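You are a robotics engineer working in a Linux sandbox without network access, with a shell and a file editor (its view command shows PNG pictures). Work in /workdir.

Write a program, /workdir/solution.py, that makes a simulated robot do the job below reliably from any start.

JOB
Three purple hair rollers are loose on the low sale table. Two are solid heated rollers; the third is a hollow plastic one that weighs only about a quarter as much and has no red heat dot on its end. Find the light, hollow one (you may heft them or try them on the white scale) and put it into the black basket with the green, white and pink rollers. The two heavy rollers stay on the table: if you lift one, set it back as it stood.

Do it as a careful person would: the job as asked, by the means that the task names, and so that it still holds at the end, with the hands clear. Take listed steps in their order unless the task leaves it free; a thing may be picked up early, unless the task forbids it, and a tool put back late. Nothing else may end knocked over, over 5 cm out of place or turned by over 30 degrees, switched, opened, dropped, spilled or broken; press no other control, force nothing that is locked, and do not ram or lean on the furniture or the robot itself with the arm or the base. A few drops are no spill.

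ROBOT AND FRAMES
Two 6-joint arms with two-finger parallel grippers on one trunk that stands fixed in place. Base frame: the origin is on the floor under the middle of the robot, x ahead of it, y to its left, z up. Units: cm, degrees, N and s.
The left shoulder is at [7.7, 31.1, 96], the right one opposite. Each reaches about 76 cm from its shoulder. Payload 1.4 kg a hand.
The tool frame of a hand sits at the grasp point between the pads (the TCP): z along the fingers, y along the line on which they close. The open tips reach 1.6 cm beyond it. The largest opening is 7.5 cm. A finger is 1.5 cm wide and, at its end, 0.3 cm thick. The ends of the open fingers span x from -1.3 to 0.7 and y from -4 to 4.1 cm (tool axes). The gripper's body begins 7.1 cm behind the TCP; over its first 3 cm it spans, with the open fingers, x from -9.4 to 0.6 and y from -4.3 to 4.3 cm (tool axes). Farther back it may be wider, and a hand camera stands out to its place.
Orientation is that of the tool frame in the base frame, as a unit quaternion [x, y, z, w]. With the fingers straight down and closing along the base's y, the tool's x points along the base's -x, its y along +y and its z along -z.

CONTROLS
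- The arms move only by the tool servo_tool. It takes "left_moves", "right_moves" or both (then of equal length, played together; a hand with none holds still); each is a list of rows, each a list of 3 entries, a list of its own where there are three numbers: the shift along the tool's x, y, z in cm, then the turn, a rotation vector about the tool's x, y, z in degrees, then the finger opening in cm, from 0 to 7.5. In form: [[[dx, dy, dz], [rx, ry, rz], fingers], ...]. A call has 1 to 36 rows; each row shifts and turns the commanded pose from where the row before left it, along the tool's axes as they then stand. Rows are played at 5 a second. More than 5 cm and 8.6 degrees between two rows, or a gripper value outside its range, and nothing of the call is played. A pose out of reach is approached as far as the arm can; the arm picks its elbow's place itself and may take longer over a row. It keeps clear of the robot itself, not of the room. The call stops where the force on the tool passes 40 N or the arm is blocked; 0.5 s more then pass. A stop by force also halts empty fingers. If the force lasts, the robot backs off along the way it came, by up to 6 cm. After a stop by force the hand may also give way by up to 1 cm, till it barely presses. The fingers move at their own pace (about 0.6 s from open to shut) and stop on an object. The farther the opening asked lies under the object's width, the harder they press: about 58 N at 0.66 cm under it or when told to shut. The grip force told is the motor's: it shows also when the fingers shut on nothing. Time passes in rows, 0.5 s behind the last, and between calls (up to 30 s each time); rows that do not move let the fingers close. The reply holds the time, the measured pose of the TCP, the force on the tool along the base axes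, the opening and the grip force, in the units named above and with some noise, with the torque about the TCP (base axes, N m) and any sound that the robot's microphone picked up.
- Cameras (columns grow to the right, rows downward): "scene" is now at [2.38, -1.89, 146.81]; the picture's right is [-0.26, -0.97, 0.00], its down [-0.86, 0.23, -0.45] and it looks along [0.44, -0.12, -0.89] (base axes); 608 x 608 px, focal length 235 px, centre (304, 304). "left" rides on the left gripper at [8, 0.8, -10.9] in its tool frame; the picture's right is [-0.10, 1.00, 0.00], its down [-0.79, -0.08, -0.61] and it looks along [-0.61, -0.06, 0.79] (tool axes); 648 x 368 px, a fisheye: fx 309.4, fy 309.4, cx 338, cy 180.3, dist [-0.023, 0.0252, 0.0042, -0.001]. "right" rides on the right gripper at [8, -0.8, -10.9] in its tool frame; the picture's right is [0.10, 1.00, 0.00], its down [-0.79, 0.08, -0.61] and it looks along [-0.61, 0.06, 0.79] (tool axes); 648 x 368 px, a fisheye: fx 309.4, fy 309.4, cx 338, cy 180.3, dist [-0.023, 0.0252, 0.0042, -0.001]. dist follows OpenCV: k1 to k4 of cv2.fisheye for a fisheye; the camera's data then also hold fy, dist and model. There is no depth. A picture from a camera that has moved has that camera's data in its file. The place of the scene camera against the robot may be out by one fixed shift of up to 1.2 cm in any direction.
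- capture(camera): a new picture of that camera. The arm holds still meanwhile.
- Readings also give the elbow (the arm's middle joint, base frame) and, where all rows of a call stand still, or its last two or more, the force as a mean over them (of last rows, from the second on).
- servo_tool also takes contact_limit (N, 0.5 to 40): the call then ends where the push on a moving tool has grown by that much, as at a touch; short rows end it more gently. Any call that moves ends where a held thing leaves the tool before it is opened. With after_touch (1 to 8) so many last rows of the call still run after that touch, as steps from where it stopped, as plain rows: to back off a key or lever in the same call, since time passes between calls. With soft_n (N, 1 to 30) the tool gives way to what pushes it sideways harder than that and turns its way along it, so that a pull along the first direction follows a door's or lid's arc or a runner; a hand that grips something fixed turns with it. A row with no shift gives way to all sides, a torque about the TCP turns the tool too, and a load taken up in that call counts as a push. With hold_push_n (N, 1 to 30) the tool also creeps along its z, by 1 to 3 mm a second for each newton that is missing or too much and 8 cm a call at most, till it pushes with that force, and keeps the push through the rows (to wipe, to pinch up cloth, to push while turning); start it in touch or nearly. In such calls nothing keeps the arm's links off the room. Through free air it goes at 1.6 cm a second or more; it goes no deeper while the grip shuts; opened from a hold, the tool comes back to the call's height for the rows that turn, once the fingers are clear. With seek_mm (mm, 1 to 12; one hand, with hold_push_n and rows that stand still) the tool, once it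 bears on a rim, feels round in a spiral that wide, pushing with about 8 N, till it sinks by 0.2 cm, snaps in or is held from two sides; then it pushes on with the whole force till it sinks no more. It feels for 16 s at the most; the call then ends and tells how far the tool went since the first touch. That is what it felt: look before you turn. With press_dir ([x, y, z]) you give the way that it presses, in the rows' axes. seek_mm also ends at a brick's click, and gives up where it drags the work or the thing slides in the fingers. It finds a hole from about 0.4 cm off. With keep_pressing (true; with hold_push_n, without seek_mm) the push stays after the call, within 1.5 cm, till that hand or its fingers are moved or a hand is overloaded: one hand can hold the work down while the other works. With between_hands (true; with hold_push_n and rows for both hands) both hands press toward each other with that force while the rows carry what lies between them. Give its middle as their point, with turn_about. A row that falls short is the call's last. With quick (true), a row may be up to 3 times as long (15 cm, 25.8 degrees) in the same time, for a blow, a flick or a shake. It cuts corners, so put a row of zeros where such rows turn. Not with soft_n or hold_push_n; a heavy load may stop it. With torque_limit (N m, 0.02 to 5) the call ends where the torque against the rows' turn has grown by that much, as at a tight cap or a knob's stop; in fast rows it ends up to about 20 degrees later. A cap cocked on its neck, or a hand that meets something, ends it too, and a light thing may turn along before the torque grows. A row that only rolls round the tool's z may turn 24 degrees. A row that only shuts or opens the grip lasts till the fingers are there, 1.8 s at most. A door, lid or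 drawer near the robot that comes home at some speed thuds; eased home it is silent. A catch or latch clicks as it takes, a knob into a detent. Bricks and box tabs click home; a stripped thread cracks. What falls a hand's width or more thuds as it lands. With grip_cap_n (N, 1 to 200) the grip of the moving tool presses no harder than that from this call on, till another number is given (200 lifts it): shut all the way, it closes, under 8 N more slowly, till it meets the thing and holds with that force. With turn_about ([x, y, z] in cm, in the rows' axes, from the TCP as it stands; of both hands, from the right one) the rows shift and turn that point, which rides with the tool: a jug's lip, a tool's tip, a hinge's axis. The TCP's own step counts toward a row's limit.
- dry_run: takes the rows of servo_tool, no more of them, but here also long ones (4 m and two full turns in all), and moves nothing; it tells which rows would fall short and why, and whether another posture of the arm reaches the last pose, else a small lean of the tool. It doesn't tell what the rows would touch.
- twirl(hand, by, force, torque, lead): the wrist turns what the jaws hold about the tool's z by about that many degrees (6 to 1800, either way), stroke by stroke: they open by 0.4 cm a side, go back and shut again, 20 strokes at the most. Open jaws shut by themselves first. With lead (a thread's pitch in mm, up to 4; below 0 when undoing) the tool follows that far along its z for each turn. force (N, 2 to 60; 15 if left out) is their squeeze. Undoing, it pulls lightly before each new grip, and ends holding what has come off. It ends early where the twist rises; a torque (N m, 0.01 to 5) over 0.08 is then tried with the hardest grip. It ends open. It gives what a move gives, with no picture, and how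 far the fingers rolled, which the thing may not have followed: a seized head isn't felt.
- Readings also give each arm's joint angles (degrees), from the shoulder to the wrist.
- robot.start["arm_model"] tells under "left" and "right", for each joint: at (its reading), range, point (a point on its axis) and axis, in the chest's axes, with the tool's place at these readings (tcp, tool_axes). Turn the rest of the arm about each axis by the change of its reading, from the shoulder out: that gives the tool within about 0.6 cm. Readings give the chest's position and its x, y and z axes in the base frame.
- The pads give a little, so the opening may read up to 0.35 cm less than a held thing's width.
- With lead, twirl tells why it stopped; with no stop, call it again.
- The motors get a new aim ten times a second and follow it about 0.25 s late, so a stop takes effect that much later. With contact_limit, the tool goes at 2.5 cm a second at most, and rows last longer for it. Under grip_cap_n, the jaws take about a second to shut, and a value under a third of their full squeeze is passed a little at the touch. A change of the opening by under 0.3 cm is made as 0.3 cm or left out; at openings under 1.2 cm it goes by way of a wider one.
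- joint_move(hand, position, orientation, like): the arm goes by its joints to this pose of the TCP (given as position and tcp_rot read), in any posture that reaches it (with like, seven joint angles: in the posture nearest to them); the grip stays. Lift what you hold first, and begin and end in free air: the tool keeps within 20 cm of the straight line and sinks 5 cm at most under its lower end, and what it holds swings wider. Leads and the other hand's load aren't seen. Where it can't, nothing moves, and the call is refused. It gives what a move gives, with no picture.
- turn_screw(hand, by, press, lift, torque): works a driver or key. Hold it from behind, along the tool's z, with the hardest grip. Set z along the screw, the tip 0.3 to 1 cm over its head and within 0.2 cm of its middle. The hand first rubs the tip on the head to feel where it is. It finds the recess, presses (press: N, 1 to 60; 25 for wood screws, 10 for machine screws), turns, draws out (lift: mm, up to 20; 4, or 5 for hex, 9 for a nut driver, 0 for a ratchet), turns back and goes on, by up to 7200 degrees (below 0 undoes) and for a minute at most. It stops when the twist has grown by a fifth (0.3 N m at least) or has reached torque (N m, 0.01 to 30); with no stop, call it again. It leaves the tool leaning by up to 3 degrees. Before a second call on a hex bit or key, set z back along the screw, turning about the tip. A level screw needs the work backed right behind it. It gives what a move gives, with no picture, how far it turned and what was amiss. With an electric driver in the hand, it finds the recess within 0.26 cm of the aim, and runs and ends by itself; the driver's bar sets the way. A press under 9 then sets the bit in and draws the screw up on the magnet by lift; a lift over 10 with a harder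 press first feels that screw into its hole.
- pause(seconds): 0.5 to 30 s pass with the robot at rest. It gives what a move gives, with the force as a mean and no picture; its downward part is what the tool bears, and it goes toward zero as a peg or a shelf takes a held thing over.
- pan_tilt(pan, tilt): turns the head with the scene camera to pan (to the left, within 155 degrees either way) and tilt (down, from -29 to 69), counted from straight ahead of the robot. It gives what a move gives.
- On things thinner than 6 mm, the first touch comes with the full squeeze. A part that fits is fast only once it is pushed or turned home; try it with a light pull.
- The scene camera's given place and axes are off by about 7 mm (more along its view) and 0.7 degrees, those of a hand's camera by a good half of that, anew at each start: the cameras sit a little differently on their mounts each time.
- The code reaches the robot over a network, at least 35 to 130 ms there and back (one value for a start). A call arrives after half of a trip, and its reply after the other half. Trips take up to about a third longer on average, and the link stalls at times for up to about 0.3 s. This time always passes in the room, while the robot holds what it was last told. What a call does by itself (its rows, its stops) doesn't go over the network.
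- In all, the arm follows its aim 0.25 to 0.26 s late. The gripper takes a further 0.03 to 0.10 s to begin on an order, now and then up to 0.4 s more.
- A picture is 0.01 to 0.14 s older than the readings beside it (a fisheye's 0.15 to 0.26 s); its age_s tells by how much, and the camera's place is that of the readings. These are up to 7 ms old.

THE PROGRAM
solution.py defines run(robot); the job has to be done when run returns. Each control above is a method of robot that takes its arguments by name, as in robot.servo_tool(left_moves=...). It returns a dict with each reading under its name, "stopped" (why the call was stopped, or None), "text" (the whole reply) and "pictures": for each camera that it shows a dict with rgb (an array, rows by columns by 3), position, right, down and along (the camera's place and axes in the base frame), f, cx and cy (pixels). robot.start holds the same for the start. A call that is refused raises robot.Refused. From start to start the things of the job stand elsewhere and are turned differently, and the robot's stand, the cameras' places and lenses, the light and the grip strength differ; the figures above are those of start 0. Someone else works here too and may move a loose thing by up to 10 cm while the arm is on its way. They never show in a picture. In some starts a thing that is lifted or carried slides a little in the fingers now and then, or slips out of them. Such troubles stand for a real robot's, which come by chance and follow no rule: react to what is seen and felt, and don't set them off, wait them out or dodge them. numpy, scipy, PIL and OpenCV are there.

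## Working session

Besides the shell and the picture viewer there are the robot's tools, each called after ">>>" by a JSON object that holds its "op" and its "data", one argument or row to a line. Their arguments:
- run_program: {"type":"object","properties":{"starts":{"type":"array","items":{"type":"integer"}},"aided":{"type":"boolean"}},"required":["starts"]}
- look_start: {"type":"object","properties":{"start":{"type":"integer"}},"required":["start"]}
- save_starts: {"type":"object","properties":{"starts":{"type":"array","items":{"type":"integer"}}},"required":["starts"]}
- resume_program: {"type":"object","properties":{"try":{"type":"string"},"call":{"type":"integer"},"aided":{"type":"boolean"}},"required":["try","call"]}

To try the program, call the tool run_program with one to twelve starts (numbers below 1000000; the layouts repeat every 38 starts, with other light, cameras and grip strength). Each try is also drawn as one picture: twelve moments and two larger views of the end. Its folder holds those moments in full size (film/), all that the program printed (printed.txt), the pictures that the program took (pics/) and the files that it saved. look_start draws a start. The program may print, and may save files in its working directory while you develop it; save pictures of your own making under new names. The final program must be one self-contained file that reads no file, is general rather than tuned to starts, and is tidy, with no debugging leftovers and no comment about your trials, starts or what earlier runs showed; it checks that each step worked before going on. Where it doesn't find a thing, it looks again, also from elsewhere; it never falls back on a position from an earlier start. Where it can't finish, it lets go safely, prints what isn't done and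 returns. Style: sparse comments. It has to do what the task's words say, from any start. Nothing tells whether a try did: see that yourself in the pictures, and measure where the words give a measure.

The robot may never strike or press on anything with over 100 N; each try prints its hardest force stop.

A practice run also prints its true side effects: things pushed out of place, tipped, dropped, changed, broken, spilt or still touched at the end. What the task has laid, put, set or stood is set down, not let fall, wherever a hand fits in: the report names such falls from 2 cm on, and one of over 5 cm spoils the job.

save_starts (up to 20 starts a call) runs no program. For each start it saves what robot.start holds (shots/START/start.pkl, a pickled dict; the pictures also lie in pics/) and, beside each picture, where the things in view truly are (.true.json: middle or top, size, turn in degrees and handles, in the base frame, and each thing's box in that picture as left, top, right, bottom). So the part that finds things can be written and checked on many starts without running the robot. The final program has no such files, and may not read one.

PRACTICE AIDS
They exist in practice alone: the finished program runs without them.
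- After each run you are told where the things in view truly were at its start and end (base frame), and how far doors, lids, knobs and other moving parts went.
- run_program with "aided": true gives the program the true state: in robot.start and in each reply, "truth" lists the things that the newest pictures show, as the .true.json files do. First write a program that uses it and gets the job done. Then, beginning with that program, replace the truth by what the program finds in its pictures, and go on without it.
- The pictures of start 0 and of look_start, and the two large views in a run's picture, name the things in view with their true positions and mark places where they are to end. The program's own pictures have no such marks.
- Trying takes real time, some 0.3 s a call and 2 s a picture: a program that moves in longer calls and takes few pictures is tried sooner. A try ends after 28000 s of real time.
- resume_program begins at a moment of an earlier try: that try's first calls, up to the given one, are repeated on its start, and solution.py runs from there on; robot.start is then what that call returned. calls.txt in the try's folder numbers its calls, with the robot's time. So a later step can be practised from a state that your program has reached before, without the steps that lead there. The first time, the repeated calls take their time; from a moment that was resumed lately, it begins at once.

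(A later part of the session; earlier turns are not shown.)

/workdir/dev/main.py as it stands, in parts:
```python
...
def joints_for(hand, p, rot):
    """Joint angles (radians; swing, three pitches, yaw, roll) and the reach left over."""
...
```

View /workdir/runs/005_start3/film.png

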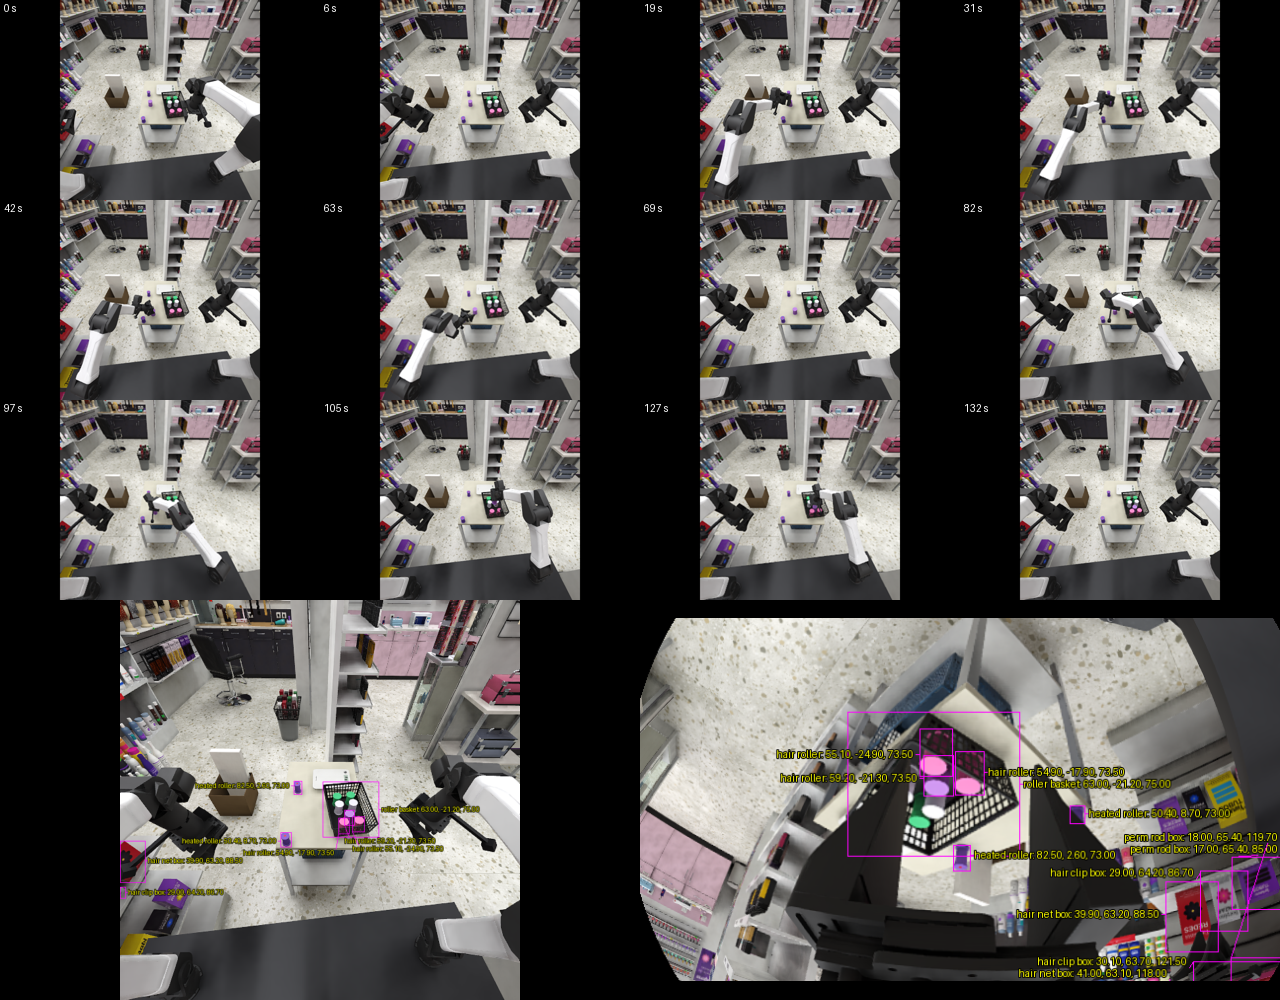

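```bash
cd /workdir/dev; cat > sheet.py <<'E'
import sys,cv2,glob,numpy as np
run=glob.glob(f'/workdir/runs/{int(sys.argv[1]):03d}_*')[0]
ims=[]
for n in sys.argv[2:]:
    f=glob.glob(f'{run}/v{int(n):03d}_*.jpg')[0]; im=cv2.imread(f)
    if 'scene' in f: im=cv2.resize(im[350:350+490,180:180+864],(648,368),interpolation=cv2.INTER_AREA)
    else: im=cv2.resize(im,(648,368),interpolation=cv2.INTER_AREA)
    cv2.putText(im,n,(5,20),0,0.7,(0,255,0),2); ims.append(im)
if len(ims)%2: ims.append(ims[0]*0)
cv2.imwrite('/workdir/pics/sheet.png',np.vstack([np.hstack(ims[k:k+2]) for k in range(0,len(ims),2)]))
E
python sheet.py 5 20 23 26 31 36 56 59 75
cat > rows.py <<'E'
import sys,glob,pickle,numpy as np
from scipy.spatial.transform import Rotation as R
np.set_printoptions(suppress=True,precision=2,linewidth=200)
run=glob.glob(f'/workdir/runs/{int(sys.argv[1]):03d}_*')[0]
rec=pickle.load(open(run+'/rec.pkl','rb'))
st=rec[0][2]
cmd={h:(np.array(st[h+'_position']),R.from_quat(st[h+'_tcp_rot']).as_matrix()) for h in('left','right')}
last=dict(cmd)
for n,(name,kw,r) in enumerate(rec):
    if name!='servo_tool': continue
    h='left' if 'left_moves' in kw else 'right'
    p,Q=cmd[h]; p0=p.copy()
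    for s,t,o in kw[h+'_moves']:
        p=p+Q@s; Q=Q@R.from_rotvec(t,degrees=True).as_matrix()
    cmd[h]=p,Q
    m=np.array(r[h+'_position']); M=R.from_quat(r[h+'_tcp_rot']).as_matrix()
    print(n,h[0],len(kw[h+'_moves']),'dcmd',p-p0,'dmeas',m-last[h][0],'meas-cmd',m-p,R.from_matrix(Q.T@M).as_rotvec(degrees=True).round(1),r[h+'_joint angles'],r[h+'_ft_force'])
    last[h]=m,M
E
python rows.py 5
```

```text
1 l 13 dcmd [  3.36 -15.23  -2.33] dmeas [  3.34 -15.14  -2.17] meas-cmd [-0.02  0.09  0.16] [ 0.   0.5 -0.8] [4.6, -5.5, 0.0, 103.9, 70.0, 81.1, -36.5] [1.8, -1.2, 1.5]
2 r 12 dcmd [ -0.07 -10.96   0.89] dmeas [ -0.08 -10.84   0.81] meas-cmd [-0.01  0.12 -0.08] [-0.   0.5  0.2] [-9.2, -5.3, 0.0, 104.2, 70.6, 79.8, -43.5] [2.8, 1.0, 1.1]
6 l 2 dcmd [0. 0. 0.] dmeas [0. 0. 0.] meas-cmd [-0.02  0.09  0.16] [ 0.   0.5 -0.8] [4.6, -5.5, 0.0, 103.9, 70.0, 81.1, -36.5] [2.3, 0.6, 2.0]
7 l 24 dcmd [ 31.77 -23.81 -17.64] dmeas [ 31.6  -23.48 -17.52] meas-cmd [-0.19  0.42  0.28] [-0.2  0.4  0. ] [21.2, 54.4, 0.0, 76.6, -5.8, 76.2, -12.0] [-4.8, 2.7, 1.7]
10 l 12 dcmd [ 3.34 -1.38 -5.16] dmeas [ 3.59 -1.82 -4.68] meas-cmd [ 0.06 -0.02  0.76] [ 0.1 -0.6  0.3] [22.0, 69.0, 0.0, 59.5, -4.4, 78.5, -10.9] [-6.9, 3.0, 1.7]
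11 l 3 dcmd [-0.28  0.48 -0.5 ] dmeas [-0.08  0.29 -0.27] meas-cmd [ 0.26 -0.21  1.  ] [-0.1 -1.1  0.4] [21.9, 69.0, 0.0, 59.7, -4.0, 78.9, -10.9] [-2.8, 1.5, 0.3]
12 l 2 dcmd [-0.2   0.19 -0.23] dmeas [-0.21  0.18 -0.43] meas-cmd [ 0.25 -0.23  0.8 ] [-0.1 -1.   0.5] [21.8, 69.1, 0.0, 60.0, -3.7, 78.8, -11.0] [0.9, -0.2, 0.6]
14 l 7 dcmd [ 1.98 -1.16 -2.76] dmeas [ 1.84 -0.98 -2.88] meas-cmd [ 0.11 -0.05  0.68] [-0.2 -0.5  0.5] [22.0, 79.8, 0.0, 44.7, 1.0, 79.0, -11.0] [-7.7, 4.0, 2.3]
15 l 2 dcmd [ 0.18 -0.2   0.16] dmeas [ 0.21 -0.12  0.09] meas-cmd [0.14 0.03 0.61] [-0.2 -0.4  0.4] [22.0, 80.4, 0.0, 43.5, 1.2, 78.8, -10.8] [-7.8, 2.8, 2.2]
17 l 2 dcmd [-0.54 -0.11  0.27] dmeas [-1.22  0.31 -1.91] meas-cmd [-0.55  0.45 -1.57] [ 0.5  1.6 -0.1] [22.2, 80.0, 0.0, 47.5, -0.4, 78.9, -10.8] [6.7, -1.6, -3.7]
18 l 5 dcmd [ 0.63 -0.39  2.19] dmeas [ 0.78 -0.54  2.43] meas-cmd [-0.39  0.31 -1.33] [ 0.5  1.  -0.1] [22.4, 77.9, 0.0, 47.8, -1.1, 79.4, -10.7] [13.9, -5.0, -4.2]
19 l 2 dcmd [-0.09  0.11 -0.26] dmeas [-0.15  0.07 -0.14] meas-cmd [-0.45  0.26 -1.21] [ 0.5  1.  -0. ] [22.5, 77.9, 0.0, 47.8, -0.7, 79.5, -10.7] [1.5, -0.1, -1.9]
21 l 2 dcmd [0. 0. 0.] dmeas [ 0.    0.   -0.01] meas-cmd [-0.45  0.26 -1.22] [ 0.5  1.  -0.1] [22.5, 77.9, 0.0, 47.8, -0.8, 79.5, -10.7] [0.8, 0.0, 0.0]
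22 l 5 dcmd [-0.03  0.01  2.2 ] dmeas [ 0.08 -0.04  2.2 ] meas-cmd [-0.34  0.22 -1.21] [0.4 1.  0. ] [22.5, 74.3, 0.0, 50.9, -1.4, 79.4, -10.6] [6.7, -3.3, -3.2]
24 l 15 dcmd [-12.12  -1.61   0.06] dmeas [-11.91  -1.69   0.17] meas-cmd [-0.13  0.14 -1.1 ] [ 0.   0.7 -0.6] [22.1, 58.4, 0.0, 81.1, -4.7, 49.9, -36.4] [2.3, -1.0, -2.2]
27 l 28 dcmd [-0.82  0.73 -1.3 ] dmeas [-0.39  0.59  0.25] meas-cmd [0.3  0.   0.45] [-0.  -0.   0.4] [26.2, 55.9, 0.0, 106.3, -53.1, 73.2, -8.2] [-0.6, 1.0, 0.3]
28 l 4 dcmd [-0.46  0.14 -1.53] dmeas [-0.52  0.23 -1.74] meas-cmd [0.23 0.1  0.24] [ 0.  -0.1  0.2] [26.3, 58.2, 0.0, 106.6, -54.9, 73.5, -7.5] [-1.1, 1.2, 1.9]
29 l 2 dcmd [ 0.07 -0.09  0.21] dmeas [-0.04 -0.04 -0.04] meas-cmd [ 0.12  0.14 -0.01] [ 0.1 -0.1 -0. ] [26.3, 58.2, 0.0, 106.6, -54.7, 73.6, -7.5] [-1.4, 1.5, -0.5]
30 l 2 dcmd [ 0.11 -0.05  0.25] dmeas [-0.08  0.01 -0.14] meas-cmd [-0.07  0.2  -0.39] [ 0.3  0.4 -0.2] [26.4, 58.2, 0.0, 106.5, -54.1, 73.7, -7.7] [0.9, 0.4, 0.2]
32 l 13 dcmd [-0.1   0.09 -1.12] dmeas [-0.14 -0.15 -0.66] meas-cmd [-0.11 -0.04  0.06] [-0.1  0.5  0.3] [26.1, 68.7, 0.0, 107.4, -80.4, 72.9, -4.4] [-1.2, 0.4, 3.2]
33 l 2 dcmd [ 0.03  0.24 -0.46] dmeas [0.27 0.11 0.08] meas-cmd [ 0.13 -0.17  0.6 ] [ 0.  -0.9  0.6] [25.6, 69.8, 0.0, 106.5, -82.2, 72.0, -3.8] [-1.3, 0.6, 2.0]
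34 l 3 dcmd [-0.25  0.13 -0.53] dmeas [-0.02 -0.01 -0.02] meas-cmd [ 0.36 -0.31  1.11] [ 0.1 -2.2  0.9] [25.6, 69.8, 0.0, 106.5, -82.1, 72.0, -3.8] [-2.6, 0.5, 2.5]
35 l 3 dcmd [-0.24  0.15 -0.51] dmeas [-0.01  0.   -0.01] meas-cmd [ 0.58 -0.46  1.61] [ 0.1 -3.5  1.3] [25.6, 69.8, 0.0, 106.5, -82.1, 72.0, -3.9] [0.1, 0.4, 1.0]
37 l 2 dcmd [0. 0. 0.] dmeas [-0.02  0.    0.01] meas-cmd [ 0.56 -0.46  1.62] [ 0.1 -3.5  1.3] [25.7, 69.8, 0.0, 106.6, -82.2, 72.1, -3.9] [0.1, -0.7, 0.9]
38 l 30 dcmd [-22.51  27.11  26.8 ] dmeas [-23.29  27.48  25.1 ] meas-cmd [-0.22 -0.09 -0.08] [ 0.1 -0.4 -0.3] [4.8, 0.1, 0.0, 98.8, 75.3, 82.2, -39.4] [-3.5, -0.7, -1.5]
40 r 2 dcmd [0. 0. 0.] dmeas [0. 0. 0.] meas-cmd [-0.01  0.12 -0.08] [-0.   0.5  0.2] [-9.2, -5.3, 0.0, 104.2, 70.6, 79.8, -43.5] [1.2, 0.6, 1.0]
41 r 24 dcmd [ 22.87  33.14 -17.43] dmeas [ 22.93  33.04 -16.92] meas-cmd [0.05 0.02 0.43] [-0.4 -0.2  0.3] [35.6, 56.7, 0.0, 58.1, 39.8, 117.5, 47.0] [-5.4, -4.8, 0.4]
44 r 10 dcmd [ 1.74 -1.14 -4.9 ] dmeas [ 1.57 -0.96 -4.81] meas-cmd [-0.12  0.2   0.52] [-0.4 -0.2  0. ] [34.2, 65.0, 0.0, 53.0, 37.5, 117.5, 41.7] [-3.8, -1.4, 0.8]
45 r 2 dcmd [ 0.2  -0.14 -0.08] dmeas [ 0.26 -0.16  0.01] meas-cmd [-0.06  0.18  0.62] [-0.3 -0.4  0.2] [33.9, 65.1, 0.0, 53.0, 37.0, 117.5, 41.7] [-3.1, -2.3, 0.6]
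47 r 7 dcmd [ 1.73 -0.64 -3.09] dmeas [ 1.57 -0.81 -2.87] meas-cmd [-0.22  0.01  0.84] [ 0.3 -0.5 -0.2] [32.4, 71.4, 0.0, 47.0, 36.5, 117.2, 39.8] [-5.6, -4.4, 1.8]
48 r 2 dcmd [ 0.18  0.18 -0.21] dmeas [ 0.43  0.31 -0.2 ] meas-cmd [0.03 0.13 0.84] [ 0.  -0.3 -0.1] [32.2, 72.9, 0.0, 44.5, 37.1, 116.3, 39.8] [-7.0, -4.5, 1.0]
49 r 2 dcmd [-0.25 -0.13 -0.01] dmeas [-0.31 -0.23 -0.8 ] meas-cmd [-0.03  0.03  0.05] [-0.   0.1 -0.2] [32.2, 72.5, 0.0, 47.0, 35.2, 116.4, 39.8] [5.1, 3.0, -0.8]
50 r 3 dcmd [0.06 0.1  0.79] dmeas [-0.16  0.    0.09] meas-cmd [-0.25 -0.07 -0.65] [ 0.3  0.7 -0.3] [32.3, 72.6, 0.0, 46.6, 36.0, 116.6, 40.1] [-0.5, -0.6, -2.9]
52 r 3 dcmd [0.21 0.31 0.72] dmeas [0.26 0.23 0.67] meas-cmd [-0.2  -0.15 -0.7 ] [ 0.3  0.9 -0.5] [32.4, 72.7, 0.0, 44.9, 37.2, 116.6, 40.0] [-2.0, -1.0, -0.9]
54 r 2 dcmd [0. 0. 0.] dmeas [0.16 0.   0.12] meas-cmd [-0.04 -0.15 -0.58] [ 0.3  0.5 -0.2] [32.4, 72.4, 0.0, 45.3, 36.6, 117.0, 40.1] [-0.7, -1.5, -0.2]
55 r 5 dcmd [-0.02 -0.01  2.19] dmeas [-0.06 -0.13  2.08] meas-cmd [-0.08 -0.27 -0.69] [ 0.6  0.9 -0.1] [32.5, 69.5, 0.0, 46.6, 37.8, 117.7, 40.0] [10.2, 6.5, -1.5]
57 r 25 dcmd [  1.88 -18.57   6.75] dmeas [  1.85 -18.05   8.02] meas-cmd [-0.11  0.25  0.58] [ 0.1 -0.2 -0.3] [11.1, 40.6, 0.0, 86.0, 12.3, 96.5, 4.6] [-1.1, 0.0, 2.8]
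60 r 7 dcmd [-0.5  -0.42 -2.61] dmeas [-0.36 -0.52 -2.65] meas-cmd [0.03 0.15 0.54] [ 0.  -0.5 -0.3] [10.3, 45.7, 0.0, 80.6, 18.5, 95.9, 6.2] [-6.7, -0.2, 0.0]
62 r 7 dcmd [ 0.1   0.03 -3.68] dmeas [ 0.21  0.06 -3.56] meas-cmd [0.14 0.18 0.65] [ 0.1 -0.6 -0.4] [10.0, 53.3, 0.0, 73.2, 23.6, 94.9, 6.5] [-3.9, -0.5, -0.8]
64 r 5 dcmd [ 0.06 -0.02 -2.34] dmeas [ 0.14 -0.05 -2.34] meas-cmd [0.22 0.15 0.65] [-0.  -0.7 -0.3] [9.6, 59.5, 0.0, 65.4, 29.4, 94.0, 6.9] [6.7, 1.0, 0.3]
66 r 3 dcmd [-0.05  0.03 -1.15] dmeas [ 0.02 -0.05 -0.94] meas-cmd [0.29 0.08 0.86] [-0.1 -0.8 -0.1] [9.5, 62.1, 0.0, 62.2, 31.6, 93.8, 6.9] [-5.5, -0.5, 0.9]
67 r 2 dcmd [-0.06  0.08 -0.21] dmeas [0.   0.1  0.02] meas-cmd [0.35 0.1  1.09] [-0.2 -0.8 -0.1] [9.7, 62.2, 0.0, 61.9, 31.8, 93.9, 6.9] [5.2, 1.9, 3.0]
68 r 2 dcmd [-0.06 -0.03 -0.23] dmeas [-0.02  0.01 -0.03] meas-cmd [0.39 0.14 1.29] [-0.2 -0.9  0. ] [9.7, 62.1, 0.0, 62.1, 31.6, 93.9, 6.9] [3.1, 0.8, 5.2]
69 r 2 dcmd [-0.04 -0.04 -0.2 ] dmeas [ 0.03 -0.06  0.  ] meas-cmd [0.47 0.11 1.49] [-0.2 -1.   0.1] [9.6, 62.1, 0.0, 62.1, 31.6, 93.9, 6.9] [2.6, 1.4, 3.9]
71 r 2 dcmd [-0.04  0.07 -0.29] dmeas [ 0.    0.04 -0.02] meas-cmd [0.5  0.09 1.75] [-0.4 -1.3  0.2] [9.6, 62.2, 0.0, 62.1, 31.5, 93.9, 6.9] [0.2, 0.3, 4.8]
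72 r 2 dcmd [-0.04  0.03 -0.27] dmeas [ 0.02  0.03 -0.02] meas-cmd [0.56 0.09 2.  ] [-0.5 -1.3  0.2] [9.7, 62.4, 0.0, 61.6, 32.0, 93.9, 6.8] [-6.6, -0.8, 5.2]
73 r 2 dcmd [-0.06 -0.01 -0.25] dmeas [ 0.01  0.03 -0.02] meas-cmd [0.62 0.13 2.23] [-0.6 -1.3  0.2] [9.7, 62.5, 0.0, 61.6, 31.9, 93.9, 6.8] [-7.0, -1.1, 7.1]
74 r 2 dcmd [-0.07 -0.04 -0.23] dmeas [0.09 0.05 0.01] meas-cmd [0.78 0.21 2.47] [-0.7 -1.4  0.1] [9.8, 62.6, 0.0, 61.3, 32.0, 94.1, 6.8] [-4.8, -0.7, 7.0]
76 r 2 dcmd [0. 0. 0.] dmeas [-0.2   0.   -1.15] meas-cmd [0.58 0.21 1.32] [-0.6 -0.8  0.1] [9.8, 63.9, 0.0, 61.3, 31.4, 94.1, 6.8] [0.7, -0.7, 2.7]
77 r 10 dcmd [0.08 0.05 4.97] dmeas [-0.71 -0.25  2.82] meas-cmd [-0.21 -0.09 -0.83] [-0.4  0.6  0.1] [9.9, 58.0, 0.0, 66.5, 30.8, 94.6, 6.8] [4.8, 1.3, -2.5]
78 r 22 dcmd [-28.34 -13.09  22.3 ] dmeas [-28.01 -13.03  22.93] meas-cmd [ 0.12 -0.02 -0.21] [0.3 0.2 0.1] [-8.5, -5.8, 0.0, 103.7, 71.7, 82.0, -44.7] [2.8, 0.0, 1.2]
```

View /workdir/pics/sheet.png

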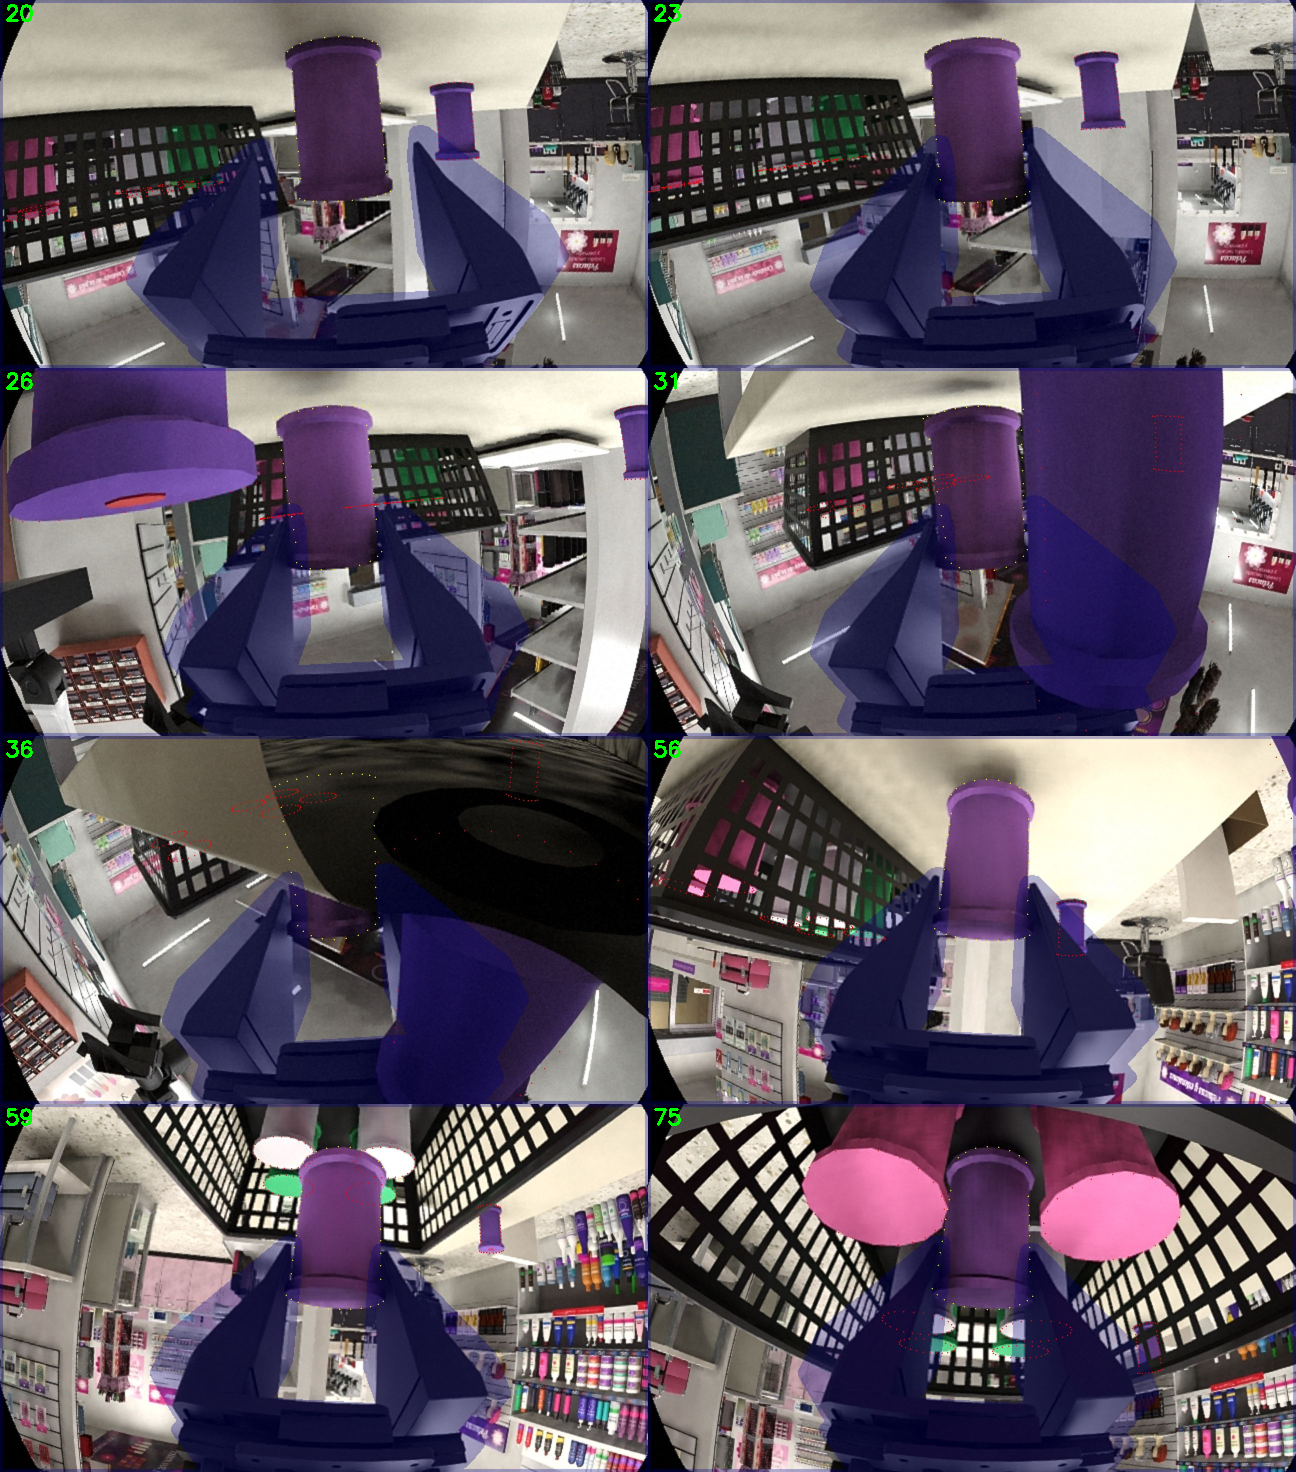

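```bash
cd /workdir/dev; python - <<'E'
import pickle,numpy as np,cv2
rec=pickle.load(open('/workdir/runs/005_start3/rec.pkl','rb'))
for n in (20,23,25,26,31,36,39,56,59,75):
    r=rec[n][2]
    for t in r['truth']:
        if t['name']=='hair roller' and t['centre'][1]>-10 or (n==75 and t['name']=='hair roller'): print(n,t)
    for t in r['truth']:
        if t['name']=='heated roller' and t['centre'][0]<60: print('   ',t['centre'])
ims=[cv2.resize(list(rec[n][2]['pictures'].values())[0]['rgb'][20:230,240:420,::-1],None,fx=2.2,fy=2.2,interpolation=cv2.INTER_CUBIC) for n in (20,23,26,31,56,59,63,75)]
cv2.imwrite('/workdir/pics/a.png',np.vstack([np.hstack(ims[:4]),np.hstack(ims[4:])]))
print(rec[24][2]['text'])
E
```

```text
20 {'name': 'hair roller', 'centre': [68.4, 1.4, 73.2], 'size': [4.4, 4.2, 6.4], 'yaw': 122.0, 'tilt': 0, 'foot_top_z': [70.0, 76.4]}
    [50.3, 8.3, 73.0]
23 {'name': 'hair roller', 'centre': [68.2, 1.1, 75.4], 'size': [4.4, 4.2, 6.4], 'yaw': 121.0, 'tilt': 1, 'foot_top_z': [72.2, 78.7]}
    [50.3, 8.3, 73.0]
25 {'name': 'hair roller', 'centre': [55.5, -0.6, 75.6], 'size': [4.4, 4.2, 6.4], 'yaw': 84.0, 'tilt': 3, 'foot_top_z': [72.3, 78.9]}
    [50.3, 8.3, 73.0]
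26 {'name': 'hair roller', 'centre': [55.5, -0.6, 75.6], 'size': [4.4, 4.2, 6.4], 'yaw': 84.0, 'tilt': 3, 'foot_top_z': [72.3, 78.9]}
    [50.3, 8.3, 73.0]
31 {'name': 'hair roller', 'centre': [54.9, 0.0, 74.8], 'size': [4.4, 4.2, 6.4], 'yaw': 112.0, 'tilt': 15, 'foot_top_z': [71.0, 78.6]}
    [50.3, 8.3, 73.0]
36 {'name': 'hair roller', 'centre': [55.0, -0.5, 74.8], 'size': [4.4, 4.2, 6.4], 'yaw': 109.0, 'tilt': 30, 'foot_top_z': [70.6, 79.0]}
    [50.4, 8.3, 73.0]
39 {'name': 'hair roller', 'centre': [58.5, -2.6, 73.2], 'size': [4.4, 4.2, 6.4], 'yaw': 129.0, 'tilt': 0, 'foot_top_z': [70.0, 76.4]}
    [50.4, 8.7, 73.0]
56 {'name': 'hair roller', 'centre': [58.5, -2.9, 75.2], 'size': [4.4, 4.2, 6.4], 'yaw': 129.0, 'tilt': 1, 'foot_top_z': [72.0, 78.5]}
    [50.4, 8.7, 73.0]
    [50.4, 8.7, 73.0]
75 {'name': 'hair roller', 'centre': [60.1, -21.2, 73.9], 'size': [4.4, 4.2, 6.4], 'yaw': 145.0, 'tilt': 11, 'foot_top_z': [70.1, 77.6]}
75 {'name': 'hair roller', 'centre': [55.2, -24.9, 73.5], 'size': [4.4, 4.2, 6.4], 'yaw': -178.0, 'tilt': 0, 'foot_top_z': [70.3, 76.7]}
75 {'name': 'hair roller', 'centre': [55.0, -17.9, 73.5], 'size': [4.4, 4.2, 6.4], 'yaw': -178.0, 'tilt': 0, 'foot_top_z': [70.3, 76.7]}
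75 {'name': 'hair roller', 'centre': [65.8, -24.6, 73.5], 'size': [4.4, 4.2, 6.4], 'yaw': -178.0, 'tilt': 0, 'foot_top_z': [70.3, 76.7]}
75 {'name': 'hair roller', 'centre': [65.6, -17.6, 73.5], 'size': [4.4, 4.2, 6.4], 'yaw': -178.0, 'tilt': 0, 'foot_top_z': [70.3, 76.7]}
75 {'name': 'hair roller', 'centre': [71.1, -24.4, 73.5], 'size': [4.4, 4.2, 6.4], 'yaw': -178.0, 'tilt': 0, 'foot_top_z': [70.3, 76.7]}
75 {'name': 'hair roller', 'centre': [70.9, -17.4, 73.5], 'size': [4.4, 4.2, 6.4], 'yaw': -178.0, 'tilt': 0, 'foot_top_z': [70.3, 76.7]}
    [50.4, 8.7, 73.0]
time_s: 41.5
left_position: [56.42, 0.1, 77.21]
left_tcp_rot: [0.539, 0.692, -0.269, 0.398]
left_ft_force: [2.3, -1.0, -2.2]
left_torque: [0.01, -0.01, 0.05]
left_opening: 4.28
left_gripper_force: 15.8
left_joint angles: [22.1, 58.4, 0.0, 81.1, -4.7, 49.9, -36.4]
left_elbow: [28.7, 20.81, 109.79]
right_position: [31.63, -34.18, 99.92]
right_tcp_rot: [-0.301, 0.945, 0.039, 0.12]
right_ft_force: [0.5, 0.9, 0.4]
right_torque: [-0.05, 0.03, -0.04]
right_opening: 7.5
right_gripper_force: 0.1
right_joint angles: [-9.2, -5.3, 0.0, 104.2, 70.6, 79.8, -43.5]
right_elbow: [5.6, -29.9, 122.31]
left joints allow a turn about the tool's z of: [80.0, -160.0]
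chest position: [-0.01, -0.0, 96.01]
chest axes: [[1.0, 0.0, 0.0], [0.0, 1.0, 0.0], [0.0, 0.0, 1.0]]
head pan, tilt: [-5.9, 48.0]
```

View /workdir/pics/a.png

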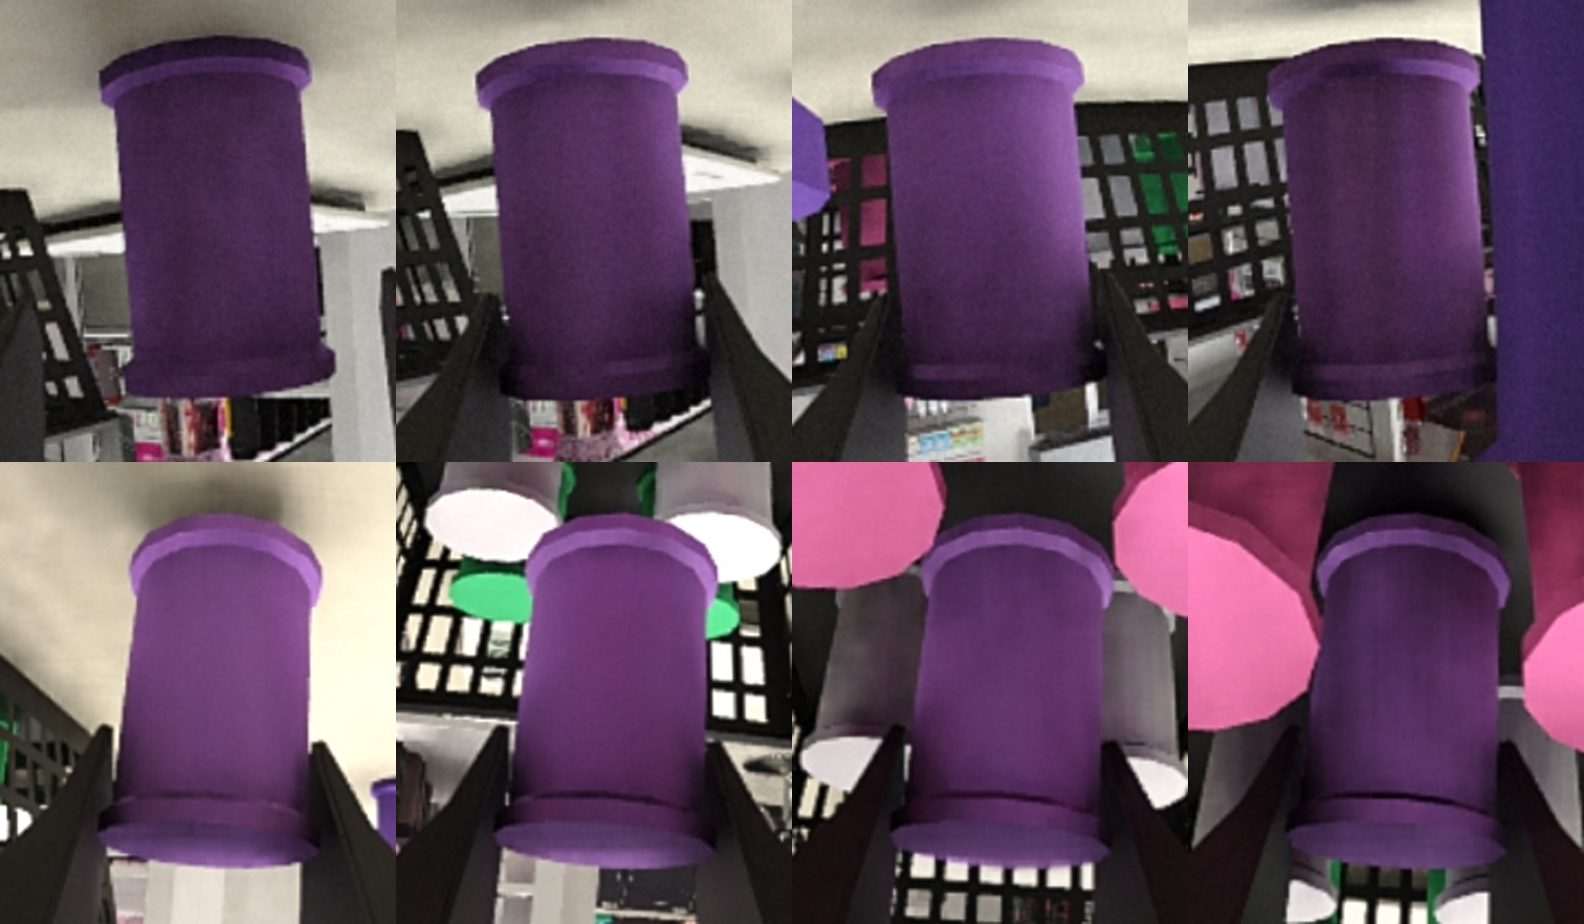

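```bash
cd /workdir/dev; cat > rows2.py <<'E'
import sys,glob,pickle,numpy as np, main as M
from scipy.spatial.transform import Rotation as R
np.set_printoptions(suppress=True,precision=1,linewidth=200,sign=' ',floatmode='fixed')
run=glob.glob(f'/workdir/runs/{int(sys.argv[1]):03d}_*')[0]
rec=pickle.load(open(run+'/rec.pkl','rb'))
st=rec[0][2]
cmd={h:(np.array(st[h+'_position']),R.from_quat(st[h+'_tcp_rot']).as_matrix()) for h in('left','right')}
J=lambda h,p,Q:np.degrees(M.joints_for(h,p,Q)[0])
last={h:J(h,*cmd[h]) for h in cmd}
for n,(name,kw,r) in enumerate(rec):
    if name!='servo_tool': continue
    h='left' if 'left_moves' in kw else 'right'
    p,Q=cmd[h]; qs=[J(h,p,Q)]
    for s,t,o in kw[h+'_moves']:
        p=p+Q@s; Q=Q@R.from_rotvec(t,degrees=True).as_matrix(); qs.append(J(h,p,Q))
    cmd[h]=p,Q
    m=J(h,np.array(r[h+'_position']),R.from_quat(r[h+'_tcp_rot']).as_matrix())
    print(n,h[0],'dq',qs[-1]-qs[0],'last',np.sign(qs[-2]-qs[-3]).astype(int),'dm',m-last[h],'e',m-qs[-1])
    last[h]=m
E
python rows2.py 5
```

```text
1 l dq [-30.6 -12.1  16.6 -15.9  -9.3  11.8] last [-1 -1  1 -1 -1  1] dm [-30.5 -11.7  15.8 -15.2  -9.1  11.1] e [ 0.1  0.4 -0.8  0.8  0.3 -0.7]
2 r dq [-21.7 -13.5  10.7  -8.0  10.1 -56.3] last [-1 -1  1 -1  1 -1] dm [-21.3 -13.2  10.6  -7.8   9.7 -55.8] e [ 0.4  0.3 -0.1  0.1 -0.4  0.6]
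6 l dq [ 0.0  0.0  0.0  0.0  0.0  0.0] last [ 0  0  0  0  0  0] dm [ 0.0  0.0  0.0  0.0  0.0  0.0] e [ 0.1  0.4 -0.8  0.8  0.3 -0.7]
7 l dq [-16.7  61.2 -29.1 -75.4  -4.7 -25.4] last [-1  1 -1 -1  1 -1] dm [-16.5  59.8 -27.5 -75.6  -4.9 -24.4] e [ 0.3 -0.9  0.8  0.6  0.0  0.3]
10 l dq [ -0.6  14.8 -17.2   2.4   2.6  -1.1] last [-1  1 -1  1  1 -1] dm [ -0.9  14.7 -17.2   1.6   2.4  -1.1] e [ 0.1 -1.0  0.7 -0.3 -0.3  0.2]
11 l dq [ 0.2 -0.2  0.8  0.4  0.3  0.1] last [ 1 -1  1  1  1  1] dm [ 0.1 -0.0  0.3  0.2  0.4  0.0] e [-0.1 -0.9  0.2 -0.5 -0.1  0.2]
12 l dq [ 0.1 -0.1  0.5  0.2 -0.2  0.0] last [ 1 -1  1  1 -1  1] dm [ 0.1  0.1  0.3  0.3 -0.1  0.1] e [-0.1 -0.6  0.0 -0.4 -0.0  0.2]
14 l dq [ -0.3  11.1 -16.4   4.9   0.1  -0.1] last [-1  1 -1  1  1 -1] dm [ -0.2  10.8 -15.6   5.1   0.2   0.0] e [-0.1 -1.0  0.7 -0.2  0.1  0.4]
15 l dq [-0.1  0.4 -0.9 -0.0 -0.1 -0.1] last [-1  1 -1 -1 -1 -1] dm [ 0.0  0.6 -1.1  0.1 -0.1 -0.2] e [ 0.0 -0.8  0.5 -0.1  0.1  0.4]
17 l dq [-0.4 -2.3  4.2 -2.1  0.5 -0.1] last [-1 -1  1 -1  1 -1] dm [-0.1 -0.4  4.1 -1.7 -0.0 -0.1] e [ 0.3  1.1  0.4  0.2 -0.4  0.4]
18 l dq [-0.2 -1.9  0.1 -0.3  0.5  0.0] last [-1 -1 -1 -1  1  1] dm [-0.3 -2.1  0.3 -0.9  0.5 -0.2] e [ 0.2  0.9  0.6 -0.3 -0.4  0.2]
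19 l dq [ 0.1  0.2 -0.2  0.6 -0.0  0.2] last [ 1  1 -1  1 -1  1] dm [-0.0 -0.1  0.1  0.5 -0.0  0.2] e [ 0.2  0.6  0.9 -0.4 -0.4  0.3]
21 l dq [ 0.0  0.0  0.0  0.0  0.0  0.0] last [ 0  0  0  0  0  0] dm [-0.0 -0.0  0.0 -0.1  0.1 -0.1] e [ 0.1  0.6  1.0 -0.5 -0.4  0.2]
22 l dq [ 0.0 -3.8  3.4 -0.9 -0.2 -0.2] last [ 1 -1  1 -1 -1 -1] dm [ 0.0 -3.5  2.8 -0.5 -0.0 -0.1] e [ 0.1  0.9  0.3 -0.1 -0.3  0.3]
24 l dq [  0.4 -16.4  31.0  -3.3 -30.1  26.2] last [-1 -1  1  1 -1  1] dm [  0.3 -16.1  30.6  -3.6 -29.5  25.7] e [-0.0  1.2 -0.1 -0.4  0.4 -0.2]
27 l dq [ -4.2  -0.8  25.6 -49.6  23.8 -28.8] last [-1  1  1 -1  1 -1] dm [ -4.1  -2.6  25.3 -48.2  23.3 -28.2] e [ 0.1 -0.5 -0.5  1.0 -0.1  0.5]
28 l dq [-0.2  2.0  0.1 -1.2  0.5 -0.5] last [-1  1  1 -1  1 -1] dm [-0.1  2.3  0.3 -1.8  0.3 -0.7] e [ 0.2 -0.2 -0.3  0.4 -0.2  0.3]
29 l dq [-0.1 -0.3 -0.2  0.6  0.2  0.2] last [-1 -1 -1  1  1  1] dm [-0.1  0.0 -0.0  0.1  0.0 -0.0] e [ 0.3  0.1 -0.1 -0.0 -0.4  0.0]
30 l dq [-0.0 -0.3 -0.1  0.5  0.1  0.2] last [-1 -1 -1  1  1  1] dm [-0.0 -0.0 -0.1  0.6  0.0  0.2] e [ 0.3  0.4 -0.1  0.1 -0.5  0.0]
32 l dq [  0.7  11.4   0.5 -26.8  -1.4  -3.7] last [ 1  1 -1 -1 -1 -1] dm [  0.2  10.5   1.0 -26.3  -0.6  -3.3] e [-0.2 -0.6  0.4  0.6  0.3  0.4]
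33 l dq [ 0.5  1.0 -0.5 -0.5 -0.8 -0.5] last [ 1  1 -1 -1 -1 -1] dm [ 0.5  1.1 -0.9 -1.6 -1.0 -0.6] e [-0.1 -0.4  0.1 -0.5  0.0  0.4]
34 l dq [-0.1 -0.1  0.4  1.1  0.2  0.1] last [-1 -1  1  1  1  1] dm [-0.0  0.1  0.0 -0.1  0.1 -0.1] e [-0.1 -0.3 -0.3 -1.7 -0.1  0.2]
35 l dq [-0.0 -0.2  0.4  1.2  0.1  0.2] last [-1 -1  1  1  1  1] dm [-0.0 -0.0  0.0  0.1  0.0  0.2] e [-0.1 -0.1 -0.6 -2.9 -0.2  0.2]
37 l dq [ 0.0  0.0  0.0  0.0  0.0  0.0] last [ 0  0  0  0  0  0] dm [-0.0 -0.0  0.1 -0.0  0.0 -0.0] e [-0.1 -0.2 -0.6 -2.9 -0.2  0.2]
38 l dq [ 20.7 -69.0  -9.2 154.8  10.2  36.0] last [ 1  1 -1  1  1  1] dm [ 20.9 -69.5  -7.8 157.2  10.1  35.5] e [ 0.0 -0.7  0.8 -0.4 -0.3 -0.3]
40 r dq [ 0.0  0.0  0.0  0.0  0.0  0.0] last [ 0  0  0  0  0  0] dm [ 0.0  0.0  0.0  0.0  0.0  0.0] e [ 0.4  0.3 -0.1  0.1 -0.4  0.6]
41 r dq [ 45.2  62.9 -46.7 -30.5 -38.2  90.9] last [ 1  1 -1  1 -1  1] dm [ 44.6  62.0 -46.3 -30.8 -37.6  90.4] e [-0.1 -0.6  0.3 -0.1  0.2  0.1]
44 r dq [-1.7  8.5 -5.3 -2.4  0.1 -5.4] last [-1  1 -1 -1  1 -1] dm [-1.4  8.2 -4.9 -2.4  0.0 -5.4] e [ 0.2 -0.9  0.7 -0.1  0.1  0.0]
45 r dq [-0.3  0.3 -0.4 -0.0  0.1  0.0] last [-1  1 -1 -1  1  1] dm [-0.2  0.2 -0.4 -0.1 -0.1  0.2] e [ 0.2 -1.0  0.7 -0.2 -0.2  0.2]
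47 r dq [-1.6  6.8 -6.5 -1.0  0.9 -1.8] last [-1  1 -1 -1  1 -1] dm [-1.5  6.2 -5.6 -0.9  0.4 -2.0] e [ 0.3 -1.7  1.6 -0.0 -0.7 -0.0]
48 r dq [-0.1  0.6 -0.7 -0.2  0.5  0.2] last [-1  1 -1 -1  1  1] dm [-0.2  1.5 -2.7  0.7  0.9  0.1] e [ 0.2 -0.7 -0.4  0.9 -0.3 -0.1]
49 r dq [ 0.1 -0.9  2.0 -1.0 -0.4  0.1] last [ 1 -1  1 -1 -1  1] dm [-0.0 -0.2  2.2 -1.6 -0.0  0.0] e [ 0.0  0.0 -0.2  0.3  0.1 -0.1]
50 r dq [ 0.1 -0.8 -0.1  0.6 -0.4  0.0] last [ 1 -1 -1  1 -1  1] dm [ 0.1 -0.0 -0.3  0.8 -0.2  0.2] e [ 0.0  0.8 -0.4  0.4  0.2  0.1]
52 r dq [ 0.2 -0.2 -1.0  0.7 -0.3  0.1] last [ 1 -1 -1  1 -1  1] dm [ 0.1  0.0 -1.5  1.0 -0.0 -0.2] e [-0.1  1.0 -0.8  0.7  0.4 -0.2]
54 r dq [ 0.0  0.0  0.0  0.0  0.0  0.0] last [ 0  0  0  0  0  0] dm [-0.0 -0.1  0.0 -0.3 -0.3  0.1] e [-0.1  1.0 -0.8  0.4  0.1 -0.1]
55 r dq [ 0.3 -3.1  1.6  0.6 -0.9 -0.2] last [ 1 -1  1  1 -1 -1] dm [ 0.1 -2.8  1.1  1.3 -0.8  0.1] e [-0.3  1.3 -1.3  1.1  0.2  0.2]
57 r dq [-22.0 -27.2  38.8 -25.5  21.8 -35.3] last [-1  1  1 -1  1  1] dm [-21.4 -29.2  40.1 -26.0  21.2 -35.5] e [ 0.4 -0.7 -0.0  0.6 -0.3  0.0]
60 r dq [-0.6  5.1 -5.7  6.9  0.6  1.7] last [-1  1 -1  1  1  1] dm [-0.8  5.1 -5.5  6.4  0.7  1.6] e [ 0.2 -0.7  0.2  0.0 -0.2 -0.1]
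62 r dq [-0.4  7.6 -7.2  4.8  1.1  0.4] last [-1  1 -1  1  1  1] dm [-0.3  7.6 -7.5  5.1  1.1  0.3] e [ 0.3 -0.7 -0.1  0.3 -0.3 -0.2]
64 r dq [-0.3  6.4 -8.1  6.2  0.8  0.3] last [-1  1 -1  1  1  1] dm [-0.4  6.3 -7.9  5.9  0.9  0.4] e [ 0.2 -0.7  0.0 -0.0 -0.2 -0.1]
66 r dq [ 0.0  2.8 -3.1  2.1 -0.0  0.0] last [ 1  1 -1  1 -1  1] dm [-0.1  2.6 -3.3  2.3  0.2 -0.0] e [ 0.0 -0.9 -0.1  0.2  0.0 -0.2]
67 r dq [ 0.1  0.2  0.2 -0.3 -0.2  0.0] last [ 1  1  1 -1 -1  1] dm [ 0.1  0.0 -0.1  0.1 -0.2  0.1] e [ 0.0 -1.0 -0.4  0.6  0.1 -0.1]
68 r dq [ 0.0  0.1  0.3 -0.4 -0.0 -0.1] last [ 1  1  1 -1 -1 -1] dm [ 0.0 -0.0  0.1 -0.1 -0.0  0.0] e [ 0.0 -1.2 -0.6  0.9  0.1  0.0]
69 r dq [-0.0  0.1  0.2 -0.3 -0.0 -0.1] last [-1  1  1 -1 -1 -1] dm [-0.1 -0.1  0.2 -0.2  0.0 -0.1] e [-0.0 -1.4 -0.7  1.0  0.1  0.0]
71 r dq [ 0.1  0.5 -0.4  0.1 -0.1  0.0] last [ 1  1 -1  1 -1  1] dm [ 0.0  0.0 -0.0 -0.0 -0.0  0.0] e [-0.1 -1.8 -0.3  0.8  0.2  0.1]
72 r dq [ 0.1  0.5 -0.3  0.1 -0.1 -0.0] last [ 1  1 -1  1 -1 -1] dm [ 0.0  0.3 -0.6  0.5  0.0 -0.1] e [-0.1 -2.0 -0.6  1.2  0.4  0.0]
73 r dq [ 0.0  0.2  0.3 -0.4 -0.1  0.1] last [ 1  1  1 -1 -1  1] dm [ 0.0  0.1 -0.1  0.0 -0.0  0.0] e [-0.1 -2.1 -1.0  1.7  0.5 -0.0]
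74 r dq [ 0.0  0.1  0.3 -0.4 -0.1  0.0] last [ 1  1  1 -1 -1  1] dm [ 0.1  0.2 -0.3  0.1 -0.1 -0.1] e [-0.1 -2.0 -1.6  2.2  0.5 -0.1]
76 r dq [ 0.0  0.0  0.0  0.0  0.0  0.0] last [ 0  0  0  0  0  0] dm [ 0.0  1.3  0.1 -0.8 -0.0  0.1] e [-0.0 -0.7 -1.5  1.4  0.5 -0.0]
77 r dq [ 0.2 -7.6  3.6  1.3 -0.5 -0.0] last [ 1 -1  1  1 -1 -1] dm [-0.0 -6.1  5.4 -0.6 -0.4 -0.0] e [-0.2  0.8  0.3 -0.5  0.5 -0.0]
78 r dq [-18.7 -63.1  37.3  40.8  13.4 -51.9] last [-1 -1 -1  1  1 -1] dm [-18.3 -63.8  37.3  40.7  12.5 -51.5] e [ 0.2  0.1  0.4 -0.6 -0.4  0.3]
```

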